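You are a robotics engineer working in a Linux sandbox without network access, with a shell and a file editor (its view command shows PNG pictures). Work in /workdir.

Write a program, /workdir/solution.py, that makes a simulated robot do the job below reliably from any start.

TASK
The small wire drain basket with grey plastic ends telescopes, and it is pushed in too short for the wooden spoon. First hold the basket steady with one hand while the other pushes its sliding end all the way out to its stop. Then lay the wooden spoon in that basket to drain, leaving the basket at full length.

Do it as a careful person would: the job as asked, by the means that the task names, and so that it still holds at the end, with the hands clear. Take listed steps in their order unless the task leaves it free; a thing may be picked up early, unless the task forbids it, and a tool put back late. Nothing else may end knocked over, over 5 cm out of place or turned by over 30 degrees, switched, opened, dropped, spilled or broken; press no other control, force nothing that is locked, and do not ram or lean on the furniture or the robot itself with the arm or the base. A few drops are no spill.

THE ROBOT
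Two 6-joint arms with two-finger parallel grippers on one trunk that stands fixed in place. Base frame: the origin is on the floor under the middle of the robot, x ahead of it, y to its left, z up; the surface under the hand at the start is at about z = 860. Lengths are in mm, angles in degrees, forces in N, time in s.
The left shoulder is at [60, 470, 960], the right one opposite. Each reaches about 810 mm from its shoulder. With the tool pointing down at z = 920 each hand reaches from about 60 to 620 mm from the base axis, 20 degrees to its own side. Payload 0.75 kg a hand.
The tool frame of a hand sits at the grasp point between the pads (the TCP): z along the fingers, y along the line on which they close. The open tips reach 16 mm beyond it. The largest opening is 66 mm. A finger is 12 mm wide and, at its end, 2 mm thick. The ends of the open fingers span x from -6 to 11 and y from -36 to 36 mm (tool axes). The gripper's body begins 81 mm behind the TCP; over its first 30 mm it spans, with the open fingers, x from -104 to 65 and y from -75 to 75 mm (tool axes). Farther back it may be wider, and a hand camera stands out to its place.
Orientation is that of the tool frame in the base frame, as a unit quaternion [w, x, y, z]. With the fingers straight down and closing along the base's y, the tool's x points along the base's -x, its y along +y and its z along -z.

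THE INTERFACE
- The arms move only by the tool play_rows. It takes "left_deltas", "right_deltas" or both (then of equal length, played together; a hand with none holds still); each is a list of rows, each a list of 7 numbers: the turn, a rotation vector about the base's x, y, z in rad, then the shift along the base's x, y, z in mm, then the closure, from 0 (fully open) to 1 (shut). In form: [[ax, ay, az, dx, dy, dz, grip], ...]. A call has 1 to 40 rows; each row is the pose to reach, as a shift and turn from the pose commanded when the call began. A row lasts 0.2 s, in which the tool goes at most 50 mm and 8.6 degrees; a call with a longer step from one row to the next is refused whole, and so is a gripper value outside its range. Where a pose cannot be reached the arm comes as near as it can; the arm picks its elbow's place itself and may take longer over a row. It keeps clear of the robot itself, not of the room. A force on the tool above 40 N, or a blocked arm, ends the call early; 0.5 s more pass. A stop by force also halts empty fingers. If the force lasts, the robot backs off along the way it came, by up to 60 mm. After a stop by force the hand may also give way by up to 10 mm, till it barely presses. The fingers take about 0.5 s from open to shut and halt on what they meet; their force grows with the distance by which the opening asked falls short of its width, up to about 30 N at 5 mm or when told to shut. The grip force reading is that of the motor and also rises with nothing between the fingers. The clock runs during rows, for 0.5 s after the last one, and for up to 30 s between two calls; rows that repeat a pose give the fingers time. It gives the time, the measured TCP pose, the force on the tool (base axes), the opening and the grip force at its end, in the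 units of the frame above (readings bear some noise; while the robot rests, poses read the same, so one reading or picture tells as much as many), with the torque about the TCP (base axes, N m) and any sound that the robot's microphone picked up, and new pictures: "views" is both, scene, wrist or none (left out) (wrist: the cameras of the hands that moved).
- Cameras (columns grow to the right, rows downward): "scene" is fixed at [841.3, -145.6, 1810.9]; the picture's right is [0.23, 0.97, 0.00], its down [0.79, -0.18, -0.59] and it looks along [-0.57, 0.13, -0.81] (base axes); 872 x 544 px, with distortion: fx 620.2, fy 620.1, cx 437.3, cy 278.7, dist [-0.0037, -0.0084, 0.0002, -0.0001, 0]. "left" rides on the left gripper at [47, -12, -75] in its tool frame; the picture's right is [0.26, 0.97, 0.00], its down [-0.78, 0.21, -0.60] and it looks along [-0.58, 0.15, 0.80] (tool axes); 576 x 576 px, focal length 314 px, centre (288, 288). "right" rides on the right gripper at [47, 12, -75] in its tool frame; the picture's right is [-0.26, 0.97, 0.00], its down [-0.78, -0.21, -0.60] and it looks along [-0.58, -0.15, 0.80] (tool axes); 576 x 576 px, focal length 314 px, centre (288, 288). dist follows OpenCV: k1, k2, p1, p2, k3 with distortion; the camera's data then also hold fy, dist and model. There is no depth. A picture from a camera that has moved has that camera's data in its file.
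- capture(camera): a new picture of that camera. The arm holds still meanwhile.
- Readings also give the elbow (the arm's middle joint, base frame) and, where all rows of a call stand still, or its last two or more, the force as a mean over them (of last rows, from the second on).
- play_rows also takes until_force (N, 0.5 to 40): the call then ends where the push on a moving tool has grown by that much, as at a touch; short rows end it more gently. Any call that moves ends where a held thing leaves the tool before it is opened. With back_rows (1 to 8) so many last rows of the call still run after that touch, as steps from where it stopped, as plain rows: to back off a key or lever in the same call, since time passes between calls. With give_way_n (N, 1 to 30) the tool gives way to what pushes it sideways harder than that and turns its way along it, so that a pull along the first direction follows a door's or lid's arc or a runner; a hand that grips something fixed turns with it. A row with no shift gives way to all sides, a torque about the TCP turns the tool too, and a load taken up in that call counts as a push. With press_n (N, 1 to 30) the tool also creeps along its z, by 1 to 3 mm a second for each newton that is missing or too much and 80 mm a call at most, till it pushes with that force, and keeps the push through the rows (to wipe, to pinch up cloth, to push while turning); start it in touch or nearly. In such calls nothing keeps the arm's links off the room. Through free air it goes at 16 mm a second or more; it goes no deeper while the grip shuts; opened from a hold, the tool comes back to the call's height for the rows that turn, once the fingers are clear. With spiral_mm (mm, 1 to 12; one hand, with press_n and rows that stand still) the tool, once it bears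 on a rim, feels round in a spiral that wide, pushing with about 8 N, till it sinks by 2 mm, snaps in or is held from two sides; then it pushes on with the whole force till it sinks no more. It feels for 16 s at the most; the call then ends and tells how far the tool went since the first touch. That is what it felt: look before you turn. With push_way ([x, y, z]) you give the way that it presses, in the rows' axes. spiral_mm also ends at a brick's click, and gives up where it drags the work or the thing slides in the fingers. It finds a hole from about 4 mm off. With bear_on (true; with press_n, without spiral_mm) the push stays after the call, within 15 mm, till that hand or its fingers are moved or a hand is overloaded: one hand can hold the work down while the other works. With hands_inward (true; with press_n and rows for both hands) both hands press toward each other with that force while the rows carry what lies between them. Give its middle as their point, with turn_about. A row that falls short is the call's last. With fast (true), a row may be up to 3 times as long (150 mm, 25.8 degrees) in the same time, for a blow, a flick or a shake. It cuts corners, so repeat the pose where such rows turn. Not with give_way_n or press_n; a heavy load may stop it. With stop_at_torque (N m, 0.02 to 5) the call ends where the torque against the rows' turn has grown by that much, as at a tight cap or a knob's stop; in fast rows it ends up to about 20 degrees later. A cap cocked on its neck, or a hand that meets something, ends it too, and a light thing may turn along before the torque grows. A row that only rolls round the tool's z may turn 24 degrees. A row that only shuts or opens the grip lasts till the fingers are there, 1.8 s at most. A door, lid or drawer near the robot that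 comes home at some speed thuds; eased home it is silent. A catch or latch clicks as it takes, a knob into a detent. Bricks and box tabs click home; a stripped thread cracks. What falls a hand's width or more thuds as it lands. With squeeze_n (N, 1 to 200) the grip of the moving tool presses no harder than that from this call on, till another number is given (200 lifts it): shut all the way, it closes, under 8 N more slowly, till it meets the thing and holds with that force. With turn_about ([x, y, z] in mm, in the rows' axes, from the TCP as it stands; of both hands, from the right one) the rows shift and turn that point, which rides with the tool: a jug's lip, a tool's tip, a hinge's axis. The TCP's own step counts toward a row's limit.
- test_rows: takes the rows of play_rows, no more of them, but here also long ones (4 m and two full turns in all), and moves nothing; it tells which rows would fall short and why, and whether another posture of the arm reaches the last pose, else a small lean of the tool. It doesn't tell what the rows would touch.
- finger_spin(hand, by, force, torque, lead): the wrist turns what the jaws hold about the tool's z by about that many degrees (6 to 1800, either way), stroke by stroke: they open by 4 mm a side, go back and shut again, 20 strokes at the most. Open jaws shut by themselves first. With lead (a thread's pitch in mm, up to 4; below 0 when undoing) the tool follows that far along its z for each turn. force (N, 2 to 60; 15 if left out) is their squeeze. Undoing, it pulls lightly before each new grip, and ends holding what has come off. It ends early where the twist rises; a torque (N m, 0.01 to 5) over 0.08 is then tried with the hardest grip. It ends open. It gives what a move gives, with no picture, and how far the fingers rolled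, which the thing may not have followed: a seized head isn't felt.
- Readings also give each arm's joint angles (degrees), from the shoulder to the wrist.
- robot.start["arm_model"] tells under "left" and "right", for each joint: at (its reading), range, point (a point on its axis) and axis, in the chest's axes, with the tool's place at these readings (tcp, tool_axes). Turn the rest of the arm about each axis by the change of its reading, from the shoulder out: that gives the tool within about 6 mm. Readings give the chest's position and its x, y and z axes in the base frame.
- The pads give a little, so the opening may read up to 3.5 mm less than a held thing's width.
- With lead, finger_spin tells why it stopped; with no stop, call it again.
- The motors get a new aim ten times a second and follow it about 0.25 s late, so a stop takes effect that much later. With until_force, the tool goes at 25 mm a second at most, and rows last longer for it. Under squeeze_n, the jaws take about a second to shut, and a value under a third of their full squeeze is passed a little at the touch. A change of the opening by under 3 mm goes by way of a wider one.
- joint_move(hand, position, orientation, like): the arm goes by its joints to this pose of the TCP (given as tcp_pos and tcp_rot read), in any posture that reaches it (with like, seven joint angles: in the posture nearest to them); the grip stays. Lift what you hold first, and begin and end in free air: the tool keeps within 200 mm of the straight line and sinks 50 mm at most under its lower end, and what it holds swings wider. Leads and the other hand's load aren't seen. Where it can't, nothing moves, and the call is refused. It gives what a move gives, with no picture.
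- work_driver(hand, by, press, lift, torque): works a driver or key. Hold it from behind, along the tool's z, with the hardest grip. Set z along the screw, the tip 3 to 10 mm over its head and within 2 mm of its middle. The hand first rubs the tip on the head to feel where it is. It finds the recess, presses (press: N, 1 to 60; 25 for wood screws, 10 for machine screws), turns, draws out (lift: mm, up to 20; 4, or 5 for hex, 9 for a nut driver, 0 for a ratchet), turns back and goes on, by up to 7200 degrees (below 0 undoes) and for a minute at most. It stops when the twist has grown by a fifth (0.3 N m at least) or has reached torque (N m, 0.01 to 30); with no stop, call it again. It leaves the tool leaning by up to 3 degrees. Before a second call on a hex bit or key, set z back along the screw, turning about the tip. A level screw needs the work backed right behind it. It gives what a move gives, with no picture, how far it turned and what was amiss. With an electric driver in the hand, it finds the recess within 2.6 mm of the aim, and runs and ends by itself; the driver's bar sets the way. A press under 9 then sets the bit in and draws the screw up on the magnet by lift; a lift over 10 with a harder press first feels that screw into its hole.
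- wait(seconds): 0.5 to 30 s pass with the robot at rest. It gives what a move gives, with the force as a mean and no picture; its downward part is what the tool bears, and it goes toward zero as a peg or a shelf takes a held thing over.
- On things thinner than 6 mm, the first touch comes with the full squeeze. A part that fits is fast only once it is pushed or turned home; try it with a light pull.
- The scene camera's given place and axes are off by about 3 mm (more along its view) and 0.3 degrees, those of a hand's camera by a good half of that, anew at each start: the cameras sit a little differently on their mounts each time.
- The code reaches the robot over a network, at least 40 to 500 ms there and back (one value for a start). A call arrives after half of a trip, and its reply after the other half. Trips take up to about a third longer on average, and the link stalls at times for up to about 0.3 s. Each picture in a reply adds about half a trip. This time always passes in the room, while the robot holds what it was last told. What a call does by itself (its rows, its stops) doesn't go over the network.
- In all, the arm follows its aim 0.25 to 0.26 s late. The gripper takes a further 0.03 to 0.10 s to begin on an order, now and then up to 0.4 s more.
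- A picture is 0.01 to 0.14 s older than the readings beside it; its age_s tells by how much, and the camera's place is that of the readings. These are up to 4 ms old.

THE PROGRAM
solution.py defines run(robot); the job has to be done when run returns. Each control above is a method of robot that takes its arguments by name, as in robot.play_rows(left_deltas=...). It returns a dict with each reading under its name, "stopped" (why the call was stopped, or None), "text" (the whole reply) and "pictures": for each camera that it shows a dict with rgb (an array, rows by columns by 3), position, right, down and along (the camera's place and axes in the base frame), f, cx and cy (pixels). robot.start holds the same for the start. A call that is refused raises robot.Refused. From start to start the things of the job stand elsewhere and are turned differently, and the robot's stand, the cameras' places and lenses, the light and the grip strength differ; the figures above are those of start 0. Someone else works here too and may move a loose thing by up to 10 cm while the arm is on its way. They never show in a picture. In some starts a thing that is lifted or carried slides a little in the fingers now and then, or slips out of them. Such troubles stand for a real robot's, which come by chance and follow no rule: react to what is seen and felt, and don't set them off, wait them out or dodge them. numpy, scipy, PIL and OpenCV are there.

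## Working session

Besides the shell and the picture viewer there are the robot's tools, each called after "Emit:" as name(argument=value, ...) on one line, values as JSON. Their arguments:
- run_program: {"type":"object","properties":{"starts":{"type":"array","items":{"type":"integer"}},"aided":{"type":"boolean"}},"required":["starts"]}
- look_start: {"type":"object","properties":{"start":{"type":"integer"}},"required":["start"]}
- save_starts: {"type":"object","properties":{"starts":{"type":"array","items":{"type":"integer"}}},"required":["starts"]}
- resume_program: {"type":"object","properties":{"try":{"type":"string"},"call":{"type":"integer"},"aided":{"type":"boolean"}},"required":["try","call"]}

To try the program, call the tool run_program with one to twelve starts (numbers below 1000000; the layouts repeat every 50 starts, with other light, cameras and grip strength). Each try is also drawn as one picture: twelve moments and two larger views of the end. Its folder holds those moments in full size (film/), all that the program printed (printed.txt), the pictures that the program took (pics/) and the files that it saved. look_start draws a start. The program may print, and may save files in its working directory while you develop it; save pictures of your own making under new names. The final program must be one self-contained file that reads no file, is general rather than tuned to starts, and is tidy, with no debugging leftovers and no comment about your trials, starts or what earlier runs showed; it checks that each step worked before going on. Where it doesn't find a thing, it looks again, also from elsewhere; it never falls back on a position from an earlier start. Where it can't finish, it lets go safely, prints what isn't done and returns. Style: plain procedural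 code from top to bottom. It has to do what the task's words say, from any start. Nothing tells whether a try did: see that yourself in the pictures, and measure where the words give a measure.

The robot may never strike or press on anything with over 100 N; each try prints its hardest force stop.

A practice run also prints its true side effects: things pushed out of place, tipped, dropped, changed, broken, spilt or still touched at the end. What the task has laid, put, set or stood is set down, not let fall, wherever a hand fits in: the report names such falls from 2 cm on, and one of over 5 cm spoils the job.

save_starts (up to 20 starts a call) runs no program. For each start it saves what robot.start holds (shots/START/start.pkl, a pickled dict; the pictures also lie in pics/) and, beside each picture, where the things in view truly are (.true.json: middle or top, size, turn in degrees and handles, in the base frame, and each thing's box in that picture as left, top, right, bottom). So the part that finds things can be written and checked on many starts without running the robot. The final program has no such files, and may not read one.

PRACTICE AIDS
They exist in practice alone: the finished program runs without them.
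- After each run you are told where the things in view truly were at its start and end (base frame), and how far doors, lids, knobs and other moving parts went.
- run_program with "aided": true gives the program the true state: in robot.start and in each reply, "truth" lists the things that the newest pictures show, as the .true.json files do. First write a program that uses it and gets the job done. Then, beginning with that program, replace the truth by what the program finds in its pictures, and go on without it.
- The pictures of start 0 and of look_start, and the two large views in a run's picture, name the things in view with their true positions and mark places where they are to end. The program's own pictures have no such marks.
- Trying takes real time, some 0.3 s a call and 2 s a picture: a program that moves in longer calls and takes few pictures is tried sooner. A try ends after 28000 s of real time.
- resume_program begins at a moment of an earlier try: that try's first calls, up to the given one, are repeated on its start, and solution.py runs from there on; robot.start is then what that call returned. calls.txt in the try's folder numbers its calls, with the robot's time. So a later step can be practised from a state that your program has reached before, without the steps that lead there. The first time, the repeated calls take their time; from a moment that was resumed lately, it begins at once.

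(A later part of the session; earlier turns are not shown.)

View /workdir/runs/023_start208/film.png

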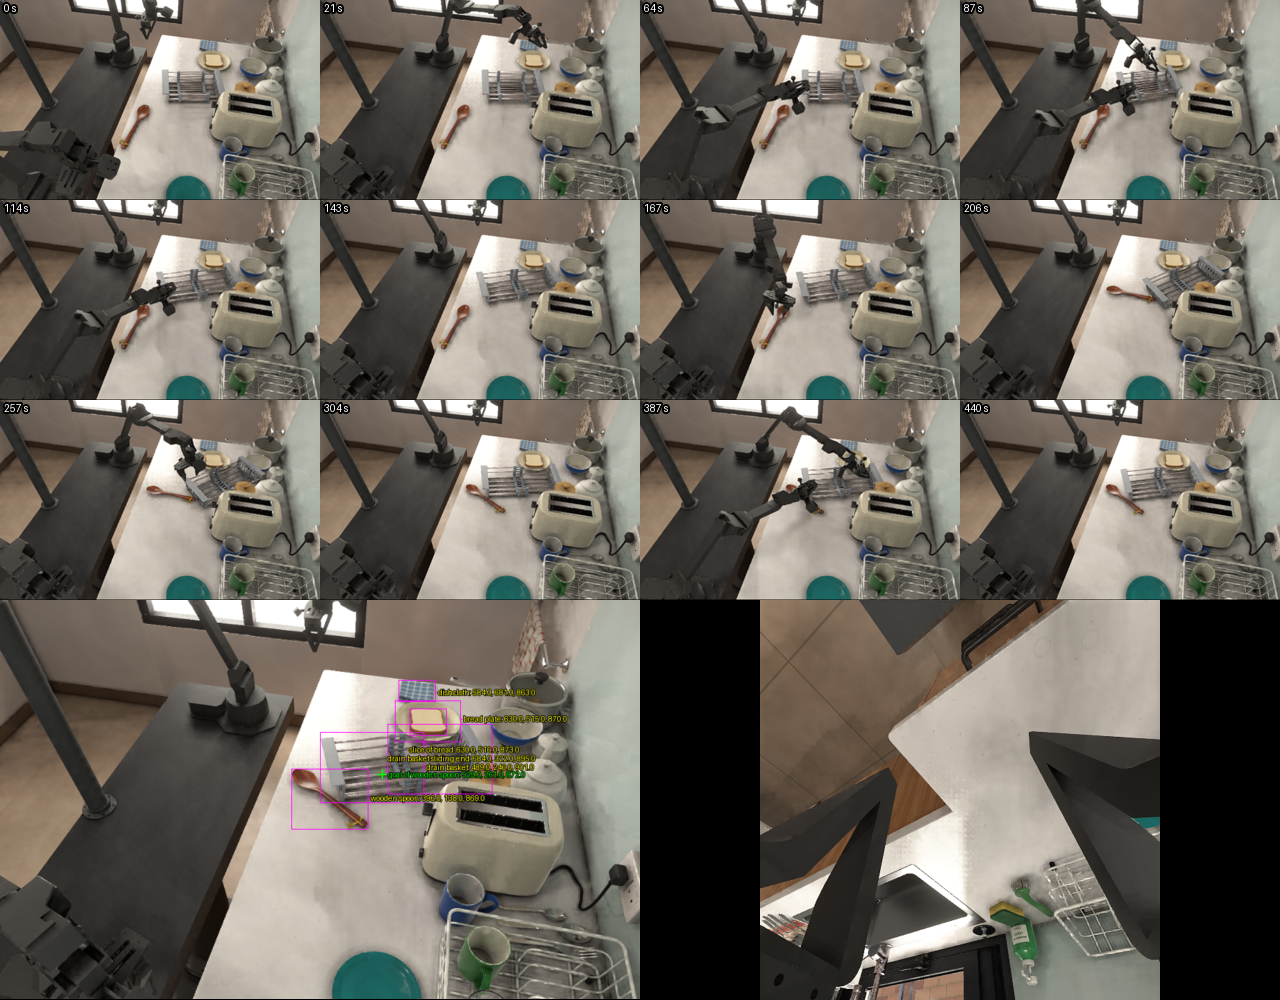

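```bash
cd /workdir; cat src/a_head.py src/f_job.py
```

```text
"""Extend the telescoping drain basket with two hands, then lay the wooden spoon in it.

Lengths are in mm. Poses are 4 x 4 matrices. The basket's own frame has u along the rods
toward the sliding end, v across them and z up from the counter.
"""
import itertools

import cv2
import numpy as np
from scipy.spatial.transform import Rotation

TABLE = 860.0
TRAVEL = 110.0
RIM = 81.0
FLOOR = 11.0
HALF_WIDTH = 93.3
FIXED_WALL, FIXED_EDGE = -85.4, -121.0
SLIDING_WALL, SLIDING_EDGE = 170.4, 196.4
SLIDING_COLLAR, FIXED_COLLAR = -27.3, 112.3
OPEN_WIDTH = 66.0
TIP = 16.0
FIRST_LOOK, HOVER = 112.0, 75.0
RUN_UP = 20.0
CARRY = 115.0
PICK_WIDTH, RELEASE_WIDTH = 50.0, 40.0
SPOON_WIDTHS = (8.0, 32.0)
FULL = 108.5
FAINT_MATCH, LEAST_MATCH, GOOD_MATCH, SURE_MATCH = 0.35, 0.5, 0.65, 0.76
RELAY_COST, FAILURE_COST, SLIP_COST = 2.5, 1.5, 0.2
ROUNDS = 24
SHIFT_LIMIT, TURN_LIMIT = 50.0, 30.0
PLANNED_SHARE, TOLERATED_SHARE = 0.88, 0.93
CLEAR_FRONT = 300.0
HANDS = ("left", "right")
OTHER = {"left": "right", "right": "left"}
DOWN = np.diag([-1.0, 1.0, -1.0])
CAMERA_PLACE, CAMERA_AXIS = np.array([47.0, 0, -75]), np.array([-0.58, 0, 0.81])
CLEAR_SIGHT = np.array([-0.42, 0, 0.907])
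SAGGING = (0, 1, 1, 0, 0, 0)
CORNERS = np.array(list(itertools.product((0, 1), repeat=3)))


# ---------------------------------------------------------------- geometry

def turn(axis, degrees):
    """Rotation matrices about one of the axes x, y and z."""
    vectors = np.outer(degrees, np.eye(3)["xyz".index(axis)])
    return Rotation.from_rotvec(vectors, degrees=True).as_matrix().reshape(np.shape(degrees) + (3, 3))


def pose(position, rotation):
    position, rotation = np.asarray(position, float), np.asarray(rotation, float)
    out = np.zeros(np.broadcast_shapes(position.shape[:-1], rotation.shape[:-2]) + (4, 4))
    out[..., :3, :3], out[..., :3, 3], out[..., 3, 3] = rotation, position, 1.0
    return out


def shifted(frame, shift):
    return pose(frame[..., :3, 3] + shift, frame[..., :3, :3])


def apply(frame, points):
    return np.asarray(points, float) @ np.swapaxes(frame[..., :3, :3], -1, -2) + frame[..., None, :3, 3]


def wrap(degrees):
    return (degrees + 180.0) % 360.0 - 180.0


def rotation_between(start, end):
    return Rotation.from_matrix(end[:3, :3] @ start[:3, :3].T).as_rotvec()



# ---------------------------------------------------------------- looking and approaching

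def withdraw(rig, hand):
    """Draw a hand back and up, square to the line on which its fingers close, then open it and park it."""
    for _ in range(4):
        tool = tool_pose(rig, hand)
        way = [0, 0, 1] - tool[2, 1] * tool[:3, 1] - tool[:3, 2]
        if tool[2, 3] < TABLE + 120:
            slide_to(rig, hand, shifted(tool, (TABLE + 135 - tool[2, 3]) * way / way[2]), 12)
    if rig["closure"][hand] > 0:
        set_opening(rig, hand, OPEN_WIDTH)
    for _ in range(2):
        if miss(rig, hand, rig["parking"][hand]) > 25:
            travel(rig, hand, rig["parking"][hand])


def view_from_above(rig, point):
    """A hand camera's view from over a point of the counter, or None where no arm can give one."""
    plan = lookout(rig, point)
    if plan is None:
        return None
    travel(rig, plan["hand"], plan["tool"])
    view = look(rig, plan["hand"])
    withdraw(rig, plan["hand"])
    return view


def views_of_counter(rig, points):
    """The scene camera's view and then, while more are asked for, a hand camera's from over each of some points."""
    yield look(rig, "scene")
    for point in points:
        view = view_from_above(rig, point)
        if view is not None:
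            yield view


def find_basket(rig, last):
    """The basket's place and slide, or None. The last place only tells which end is which."""
    for view in views_of_counter(rig, ([450, 150], [450, -100], [300, 50])):
        for slides in ([0.0] if last is None else [last[3]], [0.0, 55.0, TRAVEL]):
            place, match = search_basket(view, slides, last)
            note('find_basket', place, match)
            if match > LEAST_MATCH:
                return np.r_[place[:3], np.clip(place[3], 0, TRAVEL), 0, 0, 0]
    return None


def find_spoon(rig, basket):
    """The spoon's place, on the counter or in the basket, or None.

    An unsure sighting is looked at from straight above. A hand camera's sighting counts for
    less the farther aside it lies.
    """
    place, match = search_spoon(look(rig, "scene"))
    note('find_spoon', place, match)
    points, looked_at = [middle_of(basket)[:2], [300, -150], [300, 150]], []
    while match <= SURE_MATCH and points and len(looked_at) < 6:
        unchecked = match > FAINT_MATCH and all(np.linalg.norm(place[:2] - point) > 50 for point in looked_at)
        looked_at.append(place[:2] if unchecked else points.pop(0))
        view = view_from_above(rig, looked_at[-1])
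        if view is not None:
            found, quality = search_spoon(view)
            note('find_spoon', found, quality)
            quality -= min(np.linalg.norm(found[:2] - looked_at[-1]) / 600, 0.3)
            if quality > match:
                place, match = found, quality
    if match < LEAST_MATCH:
        return None
    return np.r_[place[:3], 0, FLOOR * lies_in(place, basket), 0, 0]


def locate(view, shape_of, place, free_slide=False):
    """Where a hand camera's view shows a thing that is expected at a place, or None.

    A faint match, as of a thing that is mostly hidden, counts only where it bears out the expected place.
    """
    if view is None:
        return None
    found, match = best_fit(view, shape_of, [place], free_slide)
    note('locate', 'h', shape_of.__name__, found, match)
    if match < GOOD_MATCH or np.linalg.norm((found - place)[:2]) > 20:
        nearby = guesses(view, shape_of, place, 130, np.arange(-40, 41, 5.0), 4)
        found, match = best_fit(view, shape_of, [place, *nearby], free_slide)
        note('  again', found, match)
    return found if match > (FAINT_MATCH if np.linalg.norm((found - place)[:2]) < 12 else LEAST_MATCH) else None


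def measured_again(rig, basket):
    """The basket's place with the slide that a hand camera shows from above."""
    seen = locate(view_from_above(rig, middle_of(basket)), basket_shape, basket, free_slide=True)
    return basket if seen is None else np.r_[basket[:3], np.clip(seen[3], 0, TRAVEL), basket[4:]]


def survey(rig, basket, lying):
    """Look down on the counter beyond the sliding end. Gives points of what stands there, other than some given ones."""
    view = view_from_above(rig, apply(level_frame(basket), [[SLIDING_EDGE + basket[3] + 20, 0, 0]])[0])
    seen = locate(view, basket_shape, basket)
    points = np.zeros((0, 3)) if seen is None else apply(level_frame(basket), things_beyond(view, seen))
    return points[(points[:, 0] > CLEAR_FRONT) & (clearance_map(lying)[map_cells(points)] > 30)]


def approach(rig, hand, shape_of, place, stations, follow=False):
    """Take a hand to some poses in a thing's frame, looking for the thing at each and centring on it.

    Gives the thing's place as this hand sees it. Gives None where it is lost, or where it has
    been moved, unless the hand is to follow it.
    """
    planned, stations = place, list(stations)
    for _ in range(len(stations) + 3):
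        if not travel(rig, hand, target(place, stations[0])):
            return None
        place = locate(look(rig, hand), shape_of, place)
        if place is None:
            return None
        if not follow and (abs(wrap(place[2] - planned[2])) > 15 or np.linalg.norm((place - planned)[:2]) > 45):
            return None
        error = miss(rig, hand, target(place, stations[0]))
        if len(stations) == 1 and error < 22:
            return place if error < 7 or settle_at(rig, hand, target(place, stations[0]), 5.0) else None
        if len(stations) > 1 and error < 30:
            stations.pop(0)
    return None


def touch_down(rig, hand, goal):
    """Lower a hand in small steps over a pose until it is held up by what lies below, then ease its push."""
    settle_at(rig, hand, shifted(goal, [0, 0, 16]), step=8)
    stalls = 0
    for _ in range(14):
        height = tool_pose(rig, hand)[2, 3] - goal[2, 3]
        stopped = slide_to(rig, hand, shifted(goal, [0, 0, height - 4]), 3)
        note('  touch', (tool_pose(rig, hand) - goal)[:3, 3], rig["reading"][hand + "_force"])
        stalls = stalls + 1 if tool_pose(rig, hand)[2, 3] - goal[2, 3] > height - 1.8 else 0
        if stopped and height < 20:
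            return True
        if stalls > (height > 8):
            send(rig, hand, np.eye(4), [shifted(np.eye(4), [0, 0, 2 + 4 * stalls])])
            return True
    return False


# ---------------------------------------------------------------- extending the basket

def take_hold(rig, plan, basket):
    """Grip the rim of the fixed end and slide the basket to its spot, if that is elsewhere. True where that worked."""
    hand, grip = plan["holder"], plan["grip"]
    place = approach(rig, hand, basket_shape, basket, [backed_off(grip, height) for height in (FIRST_LOOK, 65, 38)])
    if place is None or not settle_at(rig, hand, target(place, grip), step=8):
        return False
    set_opening(rig, hand, 0, squeeze_n=25)
    rig["handled"] = True
    note('held', opening(rig, hand))
    if not 18 < opening(rig, hand) < 54:
        return False
    if plan["spot"] is basket:
        return True
    move = level_frame(plan["spot"]) @ np.linalg.inv(level_frame(basket))
    shift = (move @ level_frame(basket) @ grip - level_frame(basket) @ grip)[:3, 3]
    tool = tool_pose(rig, hand)
    return settle_at(rig, hand, pose(tool[:3, 3] + shift, move[:3, :3] @ tool[:3, :3]), step=4)


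def push_out(rig, plan, place):
    """Push the sliding end from inside till the hands stop moving apart.

    Gives True where they did so near the full length, False where they did so short of it and
    None where they met nothing. The surest sign of the stop is that the holding hand is dragged
    along. A stop on force is the weakest, since the joints' friction can set it off.
    """
    holder, hand = plan["holder"], OTHER[plan["holder"]]
    along, touch, held = level_frame(place)[:3, 0], target(place, plan["touch"]), tool_pose(rig, holder)
    way = TRAVEL - place[3]

    def advance(which, start):
        return (tool_pose(rig, which) - start)[:3, 3] @ along

    for share in (0.4, 1.0):
        slide_to(rig, hand, shifted(touch, share * (way - 10) * along), 6)
    stalls, at_stop = 0, None
    for _ in range(16):
        pushed, dragged = advance(hand, touch), advance(holder, held)
        stopped = slide_to(rig, hand, shifted(touch, (pushed + 6) * along), 3)
        spread, drag = advance(hand, touch) - advance(holder, held), advance(holder, held) - dragged
        note('  push', spread - way, spread - (pushed - dragged), advance(holder, held))
        if spread > pushed - dragged + 2.5:
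            stalls = 0
        else:
            stalls += 2 if drag > 1.5 and way > 30 else 0.5 if stopped else 1
        if stalls >= (1.5 if spread > way - 14 else 4):
            at_stop = bool(spread > way - 14)
        if at_stop is not None or spread > way + 30:
            break
    slide_to(rig, hand, shifted(tool_pose(rig, hand), [0, 0, 8] - 20 * along), 6)
    note('  backed', advance(holder, held))
    return at_stop


def extend_basket(rig, plan, basket):
    """Hold the basket with one hand while the other pushes its end out, or only shift it where that is the plan.

    Gives what the push felt, or None where there was none.
    """
    note('extend', plan['holder'], plan['cost'], plan.get('width', 'sh'), (plan['spot'] - basket)[:3])
    holder, hand, at_stop = plan["holder"], OTHER[plan["holder"]], None
    if not take_hold(rig, plan, basket):
        rig["failed"][holder].append((level_frame(basket) @ plan["grip"], FAILURE_COST))
    elif "touch" in plan:
        before = shifted(plan["touch"], [-RUN_UP, 0, 0])
        place = approach(rig, hand, basket_shape, plan["spot"], [backed_off(before, height) for height in (FIRST_LOOK, 65)])
        if place is not None:
            set_opening(rig, hand, plan["width"])
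            if settle_at(rig, hand, target(place, before), step=8):
                at_stop = push_out(rig, plan, place)
        if not at_stop:
            rig["failed"][hand].append((level_frame(plan["spot"]) @ plan["touch"], FAILURE_COST))
    withdraw(rig, hand)
    set_opening(rig, holder, OPEN_WIDTH)
    withdraw(rig, holder)
    return at_stop


# ---------------------------------------------------------------- moving the spoon

def holds_spoon(rig, hand):
    return SPOON_WIDTHS[0] < opening(rig, hand) < SPOON_WIDTHS[1]


def grip_spoon(rig, plan, spoon):
    """Set the fingertips down on both sides of the handle and shut them. True where they have it.

    In the basket the tips may sink between the rods and shut on those, and are then raised a little.
    """
    hand, grip = plan["hand"], plan["grip"]
    set_opening(rig, hand, PICK_WIDTH, squeeze_n=200)
    place = approach(rig, hand, spoon_shape, spoon, [backed_off(grip, height) for height in (FIRST_LOOK, HOVER, 40)])
    if place is None or not touch_down(rig, hand, target(place, grip)):
        return False
    set_opening(rig, hand, 0)
    for _ in range(3):
        if opening(rig, hand) > SPOON_WIDTHS[1]:
            note('rods', opening(rig, hand))
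            set_opening(rig, hand, PICK_WIDTH)
            slide_to(rig, hand, shifted(tool_pose(rig, hand), [0, 0, 5]), 3)
            set_opening(rig, hand, 0)
    note('gripped', opening(rig, hand))
    return holds_spoon(rig, hand)


def carry(rig, hand, goal):
    """Lift the spoon over the basket's rim and carry it to a pose. True where it arrived in the hand."""
    if tool_pose(rig, hand)[2, 3] < TABLE + 90:
        slide_to(rig, hand, shifted(tool_pose(rig, hand), [0, 0, HOVER + 10]), 10)
    for _ in range(3):
        if not holds_spoon(rig, hand):
            return False
        if not play(rig, hand, level_route(rig["arm"][hand], tool_pose(rig, hand), goal, TABLE + CARRY + TIP + 30)):
            return settle_at(rig, hand, goal, 5.0) and holds_spoon(rig, hand)
    return False


def lay_in_basket(rig, plan, basket):
    """Lower the held spoon until it rests on the basket's floor. True where it does."""
    hand, local = plan["hand"], plan["bed"] @ plan["grip"]
    stations = [shifted(local, [0, 0, height]) for height in (CARRY - FLOOR, 50)]
    if not carry(rig, hand, target(basket, stations[0])):
        return False
    place = approach(rig, hand, basket_shape, basket, stations, follow=True)
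    return place is not None and holds_spoon(rig, hand) and touch_down(rig, hand, target(place, local)) and holds_spoon(rig, hand)


def lay_on_counter(rig, hand, tool):
    return carry(rig, hand, shifted(tool, [0, 0, 60])) and touch_down(rig, hand, tool)


def move_spoon(rig, plan, spoon, basket):
    """Take the spoon to its bed or its spot. True where it was set down there.

    It is lifted away from the counter's edge where there is room, in case it slips. If it is
    still held when a step fails, it is laid back where it was.
    """
    hand, laid, blame = plan["hand"], False, FAILURE_COST
    note('move', hand, plan['cost'], 'bed' in plan, plan['grip'][:3, 3], plan['grip'][:3, 2], plan.get('bed', plan.get('spot'))[:3, 3])
    if grip_spoon(rig, plan, spoon):
        picked_at = tool_pose(rig, hand)
        inward = np.clip(outside_basket(basket, apply(level_frame(spoon), spoon_points())) - 35, 0, 20)
        slide_to(rig, hand, shifted(picked_at, [inward, 0, HOVER + 10]), 10)
        note('lifted', opening(rig, hand))
        laid = lay_in_basket(rig, plan, basket) if "bed" in plan else lay_on_counter(rig, hand, plan["spot"] @ plan["grip"])
        if not holds_spoon(rig, hand):
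            blame = SLIP_COST
        elif not laid:
            lay_on_counter(rig, hand, picked_at)
    if not laid:
        rig["failed"][hand].append((level_frame(spoon) @ plan["grip"], blame))
    set_opening(rig, hand, RELEASE_WIDTH)
    note('released', laid)
    withdraw(rig, hand)
    return laid


# ---------------------------------------------------------------- the job

def points_on_counter(spoon, basket):
    """Points over the spoon where it lies outside the basket, else none."""
    if spoon is None or lies_in(spoon, basket):
        return np.zeros((0, 3))
    return apply(level_frame(spoon), spoon_points())


def work_at_length(rig, basket, spoon, homes, blocked):
    """Clear the sliding end's way and extend the basket. Gives whether anything could be planned, and what the push felt.

    After a push that ended short, something is taken to stand against the sliding end.
    """
    lying = points_on_counter(spoon, basket)
    if basket[3] < FULL and outside_basket(extended(basket), lying) < 12:
        plan = plan_laying(rig, spoon, basket)
        if plan is not None:
            move_spoon(rig, plan, spoon, basket)
            return True, None
    if blocked:
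        rig["things"] = np.r_[rig["things"], apply(level_frame(basket), [[SLIDING_EDGE + basket[3], v, 0] for v in (-60, 0, 60)])]
    else:
        rig["things"] = survey(rig, basket, lying)
    rig["clearance"], obstacles = clearance_map(rig["things"]), np.r_[rig["things"], lying]
    note('room', float(outside_basket(extended(basket), obstacles)))
    plan = plan_extension(rig, basket, homes, obstacles)
    if plan is None:
        return False, None
    note('room then', float(outside_basket(extended(plan['spot']), obstacles)), displacement(plan['spot'], homes))
    return True, extend_basket(rig, plan, basket)


def put_back(rig, basket, spoon, homes):
    """Slide the basket back toward a home if the work has taken it too far off. True where that was tried."""
    if displacement(basket, homes) <= TOLERATED_SHARE:
        return False
    plan = plan_return(rig, basket, homes, np.r_[rig["things"], points_on_counter(spoon, basket)])
    if plan is not None:
        extend_basket(rig, plan, basket)
    return plan is not None


def do_job(rig):
    """Look, do the next step that is due, and look again. Gives what is left undone and why, or None."""
    basket, homes, felt = None, [], None
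    stops_felt, returns, laid = 0, 0, False
    due = both_steps = "extending the basket and laying the spoon in it"
    for hand in HANDS:
        withdraw(rig, hand)
    for _ in range(ROUNDS):
        last, basket = basket, find_basket(rig, basket)
        if basket is None:
            return f"{due}. The basket was not found."
        if last is None or not rig["handled"] and 0.5 < displacement(basket, [last]) < 2.5:
            homes.append(basket)
        note('displaced', displacement(basket, homes), len(homes))
        pushed, felt, rig["handled"] = felt is not None, None, False
        if stops_felt and (pushed or basket[3] < FULL):
            basket = measured_again(rig, basket)
        if stops_felt and basket[3] >= FULL - 1.5 * (stops_felt - 1):
            due, basket = "laying the spoon in the basket", extended(basket)
        else:
            due = both_steps
        spoon = find_spoon(rig, basket)
        if due == both_steps:
            planned, felt = work_at_length(rig, basket, spoon, homes, pushed and basket[3] < FULL)
            if not planned:
                return f"{due}. The basket is out of reach."
            if felt:
                stops_felt, basket = stops_felt + 1, extended(basket)
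        elif returns < 3 and put_back(rig, basket, spoon, homes):
            returns += 1
        elif spoon is None:
            return f"{due}. The spoon was not found."
        elif laid and lies_in(spoon, basket):
            return "putting the basket back in its place." if displacement(basket, homes) > 1 else None
        else:
            plan = plan_laying(rig, spoon, basket)
            if plan is None:
                return f"{due}. The spoon lies where neither hand can take it."
            laid = move_spoon(rig, plan, spoon, basket) and "bed" in plan
    return f"{due}. All attempts are used up."


def run(robot):
    arms = {hand: arm_geometry(robot.start, hand) for hand in HANDS}
    eye = np.array(robot.start["pictures"]["scene"]["position"])
    rig = {"robot": robot, "reading": robot.start, "arm": arms, "parking": {hand: parking_pose(arms[hand], eye) for hand in HANDS},
           "senses": {hand: np.ones(6) for hand in HANDS}, "closure": {hand: 0.0 for hand in HANDS},
           "failed": {hand: [] for hand in HANDS}, "handled": False,
           "things": np.zeros((0, 3)), "clearance": clearance_map(np.zeros((0, 3)))}
    undone = do_job(rig)
    print("Done." if undone is None else "Not done: " + undone)
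```

```bash
cd /workdir; cat src/c_move.py src/e_plan2.py
```

```text
# ---------------------------------------------------------------- moving

def tool_pose(rig, hand):
    reading = rig["reading"]
    w, x, y, z = reading[hand + "_tcp_rot"]
    return pose(reading[hand + "_tcp_pos"], Rotation.from_quat([x, y, z, w]).as_matrix())


def opening(rig, hand):
    return rig["reading"][hand + "_grip_width"]


def line(start, end, step):
    """Poses along a straight move, at most a step and 8 degrees apart."""
    shift, rotation = end[:3, 3] - start[:3, 3], rotation_between(start, end)
    count = int(max(np.linalg.norm(shift) / step, np.degrees(np.linalg.norm(rotation)) / 8)) + 1
    shares = np.arange(1, count + 1)[:, None] / count
    return pose(start[:3, 3] + shares * shift, Rotation.from_rotvec(shares * rotation).as_matrix() @ start[:3, :3])


def command_for(arm, joints, senses):
    """The pose to command so that joints which trail by their friction come to rest at these angles.

    A sense is 1 for a joint that last turned up its scale and -1 for one that turned down it.
    The shoulder's friction grows with the arm's reach.
    """
    tool = links_for(arm, joints)[1]
    reach = np.linalg.norm((tool[..., :3, 3] - 100 * tool[..., :3, 2] - arm["shoulder"])[..., :2], axis=-1)
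    slack = np.array([0.12, 0.0, 0.3, 0.12, 0.2, 0.12]) + np.multiply.outer(reach, [0, 0.002, 0, 0, 0, 0])
    sag = np.array([0.0, 0.0, 0.45, 0.0, 0.1, 0.0]) + np.multiply.outer(reach, [0, 0.0028, 0, 0, 0, 0])
    return links_for(arm, joints - sag + slack * senses)[1]


def send(rig, hand, origin, commands, **options):
    """Play some poses as rows from the pose last commanded. Gives the reason of an early stop, or None."""
    rows = [[*rotation_between(origin, tool).tolist(), *(tool - origin)[:3, 3].tolist(), rig["closure"][hand]]
            for tool in commands]
    try:
        rig["reading"] = rig["robot"].play_rows(**{hand + "_deltas": rows}, **options)
    except rig["robot"].Refused as refusal:
        return str(refusal)
    if rig["reading"]["stopped"]:
        rig["senses"][hand][:] = SAGGING
    return rig["reading"]["stopped"]


def play(rig, hand, path):
    """Take a hand along some poses, reckoned from where it is read. Gives the reason of an early stop, or None."""
    arm, senses = rig["arm"][hand], rig["senses"][hand]
    joints = joints_for(arm, np.array([tool_pose(rig, hand), *path]))
    commands = [command_for(arm, joints[0], senses)]
    for last, wanted in zip(joints, joints[1:]):
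        turning = (np.abs(wanted - last) > 0.04) & (np.sign(wanted - last) != senses)
        senses[turning] = np.sign(wanted - last)[turning]
        if turning[1]:
            commands.extend(line(commands[-1], command_for(arm, last, senses), 45))
        commands.extend(line(commands[-1], command_for(arm, wanted, senses), 45))
    for first in range(0, len(commands) - 1, 40):
        stopped = send(rig, hand, commands[first], commands[first + 1:first + 41])
        if stopped:
            return stopped
    return None


def slide_to(rig, hand, goal, step=15.0):
    return play(rig, hand, line(tool_pose(rig, hand), goal, step))


def miss(rig, hand, goal):
    return np.linalg.norm((tool_pose(rig, hand) - goal)[:3, 3])


def settle_at(rig, hand, goal, within=3.0, step=15.0):
    """Move in a line and correct until the reading agrees or a second stop comes. True where the hand got near the goal."""
    stops = 0
    for _ in range(4):
        stops += bool(slide_to(rig, hand, goal, step))
        if stops > 1 or miss(rig, hand, goal) < within:
            break
    return miss(rig, hand, goal) < within + 8


def set_opening(rig, hand, width, **options):
    """Open or shut a hand where it stands, going on where a stop halts the fingers."""
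    rig["closure"][hand] = float(np.clip(1 - width / OPEN_WIDTH, 0, 1))
    for _ in range(3):
        if not send(rig, hand, np.eye(4), [np.eye(4)] * 2, **options):
            break


def joint_path(arm, waypoints):
    """Poses along straight moves of the joints through some waypoints."""
    path = []
    for start, end in zip(waypoints, waypoints[1:]):
        fine = links_for(arm, np.linspace(joints_for(arm, start), joints_for(arm, end), 41))[1]
        length = max(np.linalg.norm(np.diff(fine[:, :3, 3], axis=0), axis=1).max() / 32,
                     max(np.linalg.norm(rotation_between(a, b)) for a, b in zip(fine, fine[1:])) / np.radians(6.5))
        count = int(40 * length) + 2
        path.extend(links_for(arm, np.linspace(joints_for(arm, start), joints_for(arm, end), count))[1][1:])


def raised(arm, tool, height):
    """A pose at least this high, drawn toward the shoulder as far as the reach demands."""
    inward = np.r_[(arm["shoulder"] - tool[:3, 3])[:2], 0]
    inward /= np.linalg.norm(inward)
    tools = shifted(tool, np.outer(np.arange(0, 200, 10), inward) + [0, 0, max(height - tool[2, 3], 0)])
    return tools[np.argmin(strain(arm, tools) + 0.1 * np.arange(len(tools)))]


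def route(rig, hand, goal):
    """A path through free air over the things on the counter that keeps clear of the other arm."""
    arm, start, other = rig["arm"][hand], tool_pose(rig, hand), tool_pose(rig, OTHER[hand])
    lowest = min(TABLE + 135, start[2, 3] - 20, goal[2, 3] - 20)
    far = np.linalg.norm((goal - start)[:3, 3]) > 90 or np.linalg.norm(rotation_between(start, goal)) > 0.6
    options = [] if far else [[start, goal]]
    for height in (TABLE + 185, TABLE + 250):
        options.append([start, raised(arm, start, height), raised(arm, goal, height), goal])
    options.append([start, raised(arm, start, TABLE + 250), rig["parking"][hand], raised(arm, goal, TABLE + 250), goal])
    best = None
    for waypoints in options:
        path = joint_path(arm, waypoints)
        gap = min(arms_gap(rig, {hand: tool, OTHER[hand]: other}) for tool in path[::-2])
        if path[:, 2, 3].min() >= lowest and (best is None or gap > best[1]):
            best = (path, gap)
        if best is not None and best[1] > 45:
            break
    return path if best is None else best[0]


def level_route(arm, start, goal, height):
    """A path at a height that keeps a held thing level, turning it about the vertical on the first half of the way."""
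    change = goal[:3, :3] @ start[:3, :3].T
    yaw = np.degrees(np.arctan2(change[1, 0] - change[0, 1], change[0, 0] + change[1, 1]))
    tilt = Rotation.from_matrix(turn("z", -yaw) @ change).as_rotvec()
    options = []
    for angle in (yaw, yaw - 360 * np.sign(yaw)):
        shares = np.linspace(0, 1, int(abs(angle) / 25) + 2)
        axes = turn("z", angle * shares) @ Rotation.from_rotvec(np.outer(shares, tilt)).as_matrix() @ start[:3, :3]
        turning = pose(start[:3, 3] + np.outer(shares / 2, (goal - start)[:3, 3]), axes)
        options.append(np.array([start, *(raised(arm, tool, height) for tool in (*turning, goal)), goal]))
    return joint_path(arm, min(options, key=lambda waypoints: np.abs(np.diff(joints_for(arm, waypoints), axis=0)).max()))


def travel(rig, hand, goal):
    """Carry a hand through free air to a pose. True where it got there."""
    for _ in range(2):
        if not play(rig, hand, route(rig, hand, goal)):
            return settle_at(rig, hand, goal, 5.0)
    return False


def look(rig, camera):
    picture = rig["robot"].capture(camera=camera)["pictures"][camera]
    if camera == "scene":
        return make_view(picture)
    return make_view(picture, tool_pose(rig, camera), opening(rig, camera))


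# ---------------------------------------------------------------- planning the spoon's way

def spoon_points():
    return spoon_shape()["pieces"].reshape(-1, 3)


def spoon_grips():
    """Grips across the handle with the fingertips level with its underside, in the spoon's frame, and their costs."""
    u, tilt, side, spin = np.array(list(itertools.product((-20, -5, 10, 25), np.arange(-36, 37, 6), (-12, 0, 12), (0, 180)))).T
    axes = turn("y", tilt) @ turn("x", side) @ turn("z", spin) @ DOWN
    tips = np.stack([u, np.zeros(len(u)), 7 * np.abs(np.sin(np.radians(tilt))) + np.abs(side) / 3], -1)
    grips = pose(tips - TIP * axes[..., 2], axes)
    return grips, ((u + 20) / 28) ** 2 + (tilt / 30) ** 2 + (side / 12) ** 2 + view_cost(grips)


def gripper_gap(basket, tools, width):
    """The clearance between the basket and grippers at some poses, leaving out the fingers' ends."""
    fingers = finger_points(width)
    points = np.r_[body_points()[body_points()[:, 2] > -120], fingers[fingers[:, 2] < -10][::3]]
    return basket_gap(apply(np.linalg.inv(level_frame(basket)) @ tools, points), basket[3])


def reach_costs(rig, hand, frames):
    """For each of some frames of the spoon and each grip, the cost of reaching it and of standing over it."""
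    tools = frames[:, None] @ spoon_grips()[0]
    arm = rig["arm"][hand]
    return np.maximum(strain(arm, tools), strain(arm, shifted(tools, [0, 0, HOVER]))) + shunned(rig, hand, tools)


def basket_beds(rig, hand, basket):
    """For each grip, the best pose of the spoon on the basket's floor, in the basket's frame, and its cost."""
    middle = (FIXED_WALL + SLIDING_WALL + TRAVEL) / 2
    u, v, yaw, roll, way = np.array(list(itertools.product(
        np.arange(-24, 25, 12), np.arange(-24, 25, 12), np.arange(-18, 19, 6), np.arange(-16, 17, 8), (0, 180)))).T
    beds = pose(np.stack([middle + u, v, np.full(len(u), FLOOR)], -1), turn("z", way + yaw) @ turn("x", roll))
    points = apply(beds, spoon_points())
    fits = (shortfall(np.abs(points[..., 0] - middle).max(1), 135, 168)
            + shortfall(np.abs(points[..., 1]).max(1), 36, 68) + (roll / 16) ** 2)
    beds, fits = beds[fits < 100], fits[fits < 100]
    choices = []
    for grip in spoon_grips()[0]:
        tools = level_frame(basket) @ beds @ grip
        costs = fits + strain(rig["arm"][hand], shifted(tools, [0, 0, CARRY - FLOOR]))
        some = np.argsort(costs)[:80]
        costs = costs[some] + 2 * shortfall(gripper_gap(basket, tools[some], RELEASE_WIDTH), 24, 4)
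        choices.append((beds[some[costs.argmin()]], costs.min()))
    return [np.array(column) for column in zip(*choices)]


def counter_spots(spoon, basket):
    """Frames on the free strip of counter before the basket where the spoon could change hands, and their costs."""
    x, y, yaw = np.array(list(itertools.product((0, 25, 50, 75), np.arange(-240, 241, 30), np.arange(-45, 46, 15)))).T
    spots = pose(np.stack([spoon[0] + x, y, np.full(len(x), TABLE)], -1), turn("z", spoon[2] + yaw))
    points = apply(spots, spoon_points())
    front = apply(level_frame(spoon), spoon_points())[:, 0].min()
    costs = (2 * shortfall(outside_basket(basket, points), 80, 25) + shortfall(points[..., 0].min(1), front + 20, front - 15)
             + shortfall(points[..., 0].max(1), 400, 480) + ((y - spoon[1]) / 250) ** 2)
    return spots[costs < 100], costs[costs < 100]


def plan_laying(rig, spoon, basket):
    """Choose a hand, its grip on the spoon and where it lays it. None where the arms can't do it.

    The bed is in the basket's frame. While the basket is short, or where no one hand reaches
    both things well, the plan has a spot on the counter instead, from which the spoon can be taken on.
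    """
    grips, grip_costs = spoon_grips()
    frame, long_basket = level_frame(spoon), extended(basket)
    spots, spot_costs = counter_spots(spoon, long_basket)
    clearance = 2 * shortfall(gripper_gap(basket, frame @ grips, PICK_WIDTH), 24, 4)
    picks = {hand: grip_costs + clearance + reach_costs(rig, hand, frame[None])[0] + first_look_cost(rig, hand, frame @ grips)
             for hand in HANDS}
    beds = {hand: basket_beds(rig, hand, long_basket) for hand in HANDS}
    plans = []
    if basket[3] >= FULL:
        for hand in HANDS:
            turned = level_frame(basket)[:3, :3] @ beds[hand][0][:, :3, 0].T
            costs = picks[hand] + beds[hand][1] + 0.25 * (1 - frame[:3, 0] @ turned)
            k = costs.argmin()
            plans.append({"cost": costs[k], "hand": hand, "grip": grips[k], "bed": beds[hand][0][k]})
    if len(spots):
        there = {hand: reach_costs(rig, hand, spots) for hand in HANDS}
        onward = np.min([(there[hand] + grip_costs + beds[hand][1]).min(1) for hand in HANDS], axis=0)
        for hand in HANDS:
            costs = RELAY_COST + picks[hand] + there[hand] + (spot_costs + onward)[:, None]
            i, k = np.unravel_index(costs.argmin(), costs.shape)
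            plans.append({"cost": costs[i, k], "hand": hand, "grip": grips[k], "spot": spots[i]})
    return cheapest(plans)
```

```bash
cd /workdir; grep -n "lifted" runs/023_start208/debug.txt; awk '/gripped/{f=1} f{print} /released/{if(f) exit}' runs/023_start208/debug.txt | cut -c1-330; cat dev/hooks.py; ls runs/023_start208/film runs/023_start208/pics | head -80
```

```text
90:lifted 16.00  | B473,223,24,110 S315,-59,948,-99,1
gripped 16.10  | B473,223,24,110 S299,-61,869,-99,0
  [72] t=183.2 l n=11 d=[20  0 88] pos=[326.2, -29.1, 952.8] F=[-12  20  -8] w=16.0  
lifted 16.00  | B473,223,24,110 S315,-59,948,-99,1
  [73] t=192.0 l n=40 d=[ 66 142  67] pos=[390.2, 109.3, 1025.7] F=[-19  18  -9] w=16.0  
  [74] t=195.3 l n=15 d=[149 143 -12] pos=[513.1, 195.6, 1020.2] F=[2 0 0] w=0.0  stopped in row 13 (left hand): the held thing left the tool; the commanded pose is now the measured one
      TEXT heard: thud / stopped in row 13 (left hand): the held thing left the tool; the commanded pose is now the measured one
  [75] t=197.0 l n=2 d=[0 0 0] pos=[512.1, 195.8, 1020.2] F=[0 0 1] w=40.1  
released False  | B626,246,42,102 S423,178,869,-3,0


# ======== development hooks
import pickle as _pk, time as _tm
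np.set_printoptions(suppress=True, linewidth=200)
_F = open('debug.txt', 'w')
_print = print
def print(*a, **k): _print(*a, file=_F, flush=True, **k)
_spy = None
def _f(a):
    if isinstance(a, (np.ndarray, list)): return '[' + ' '.join(f'{x:.1f}' for x in a) + ']'
    return f'{a:.2f}' if isinstance(a, float) else str(a)
def note(*a):
    t = _spy.truth; x = ''
    if 'drain basket' in t and 'drain basket sliding end' in t and 'wooden spoon' in t:
        b, p = t['drain basket'], t['wooden spoon']
        x = f" | B{b['centre'][0]:.0f},{b['centre'][1]:.0f},{b['yaw']:.0f},{t['drain basket sliding end']['now']:.0f} S{p['centre'][0]:.0f},{p['centre'][1]:.0f},{p['centre'][2]:.0f},{p['yaw']:.0f},{p['tilt']}"
    print(*map(_f, a), x if x != _spy.lastx else ''); _spy.lastx = x
    if a[0] in ('locate', '  again', 'find_basket', 'find_spoon'): _spy.notes.append((len(_spy.log) - 1, a))
class _Spy:
    lastx = ''; notes = []
    def __init__(s, r): s.r = r; s.start = r.start; s.Refused = r.Refused; s.n = 0; s.log = []; s.truth = {}; s.last = r.start; s.note(r.start)
    def note(s, o):
        for t in o.get('truth', []): s.truth[t['name'] + ('_top' if 'top' in t else '')] = t
    def __getattr__(s, k):
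        f = getattr(s.r, k)
        def g(**kw):
            s.n += 1
            try: o = f(**kw)
            except s.Refused as e:
                print(f'  [{s.n}] {k} REFUSED', e); raise
            s.note(o)
            if 'left_tcp_pos' in o:
                s.last = o
                for h in ('left', 'right'):
                    if h + '_deltas' in kw or kw.get('hand') == h:
                        d = kw.get(h + '_deltas')
                        print(f"  [{s.n}] t={o['time']} {h[0]} n={len(d) if d else k} d={np.round(d[-1][3:6]).astype(int) if d else ''} pos={o[h+'_tcp_pos']} F={np.round(o[h+'_force']).astype(int)} w={o[h+'_grip_width']}", {a: b for a, b in kw.items() if not a.endswith('deltas')} or '', o['stopped'] or '')
                extra = [l for l in o['text'].split('\n') if not l.startswith(('time', 'left_', 'right_', 'chest')) and 'joints allow' not in l and 'stops so far' not in l]
                if extra: print('      TEXT', ' / '.join(extra)[:300])
            for c, p in o.get('pictures', {}).items():
                s.log.append((s.n, c, {a: b for a, b in p.items()}, {a: b for a, b in s.last.items() if a.startswith(('left_', 'right_', 'time'))}, dict(s.truth)))
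            return o
        return g
_run = run
def run(robot):
    global _spy
    spy = _spy = _Spy(robot)
    try: _run(spy)
    finally:
        for e in spy.log: e[2]['rgb'] = cv2.imencode('.png', e[2]['rgb'])[1] if not _SLIM else None
        _pk.dump(spy.log, open('log.pkl', 'wb')); _pk.dump(spy.notes, open('notes.pkl', 'wb'))
_SLIM = False
runs/023_start208/film:
00_0s.png
01_21s.png
02_64s.png
03_87s.png
04_114s.png
05_143s.png
06_167s.png
07_206s.png
08_257s.png
09_304s.png
10_387s.png
11_440s.png

runs/023_start208/pics:
000_left.json
000_left.png
000_right.json
000_right.png
000_scene.json
000_scene.png
006_scene.json
006_scene.png
007_scene.json
007_scene.png
011_left.json
011_left.png
018_right.json
018_right.png
022_right.json
022_right.png
026_right.json
026_right.png
036_left.json
036_left.png
040_left.json
040_left.png
061_scene.json
061_scene.png
065_left.json
065_left.png
069_scene.json
069_scene.png
074_left.json
074_left.png
077_left.json
077_left.png
081_left.json
081_left.png
101_scene.json
101_scene.png
104_left.json
104_left.png
108_scene.json
108_scene.png
111_left.json
111_left.png
118_left.json
118_left.png
122_left.json
122_left.png
125_left.json
125_left.png
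135_scene.json
135_scene.png
138_left.json
138_left.png
142_scene.json
142_scene.png
145_left.json
145_left.png
151_right.json
151_right.png
155_right.json
155_right.png
158_right.json
158_right.png
165_left.json
165_left.png
168_left.json
```

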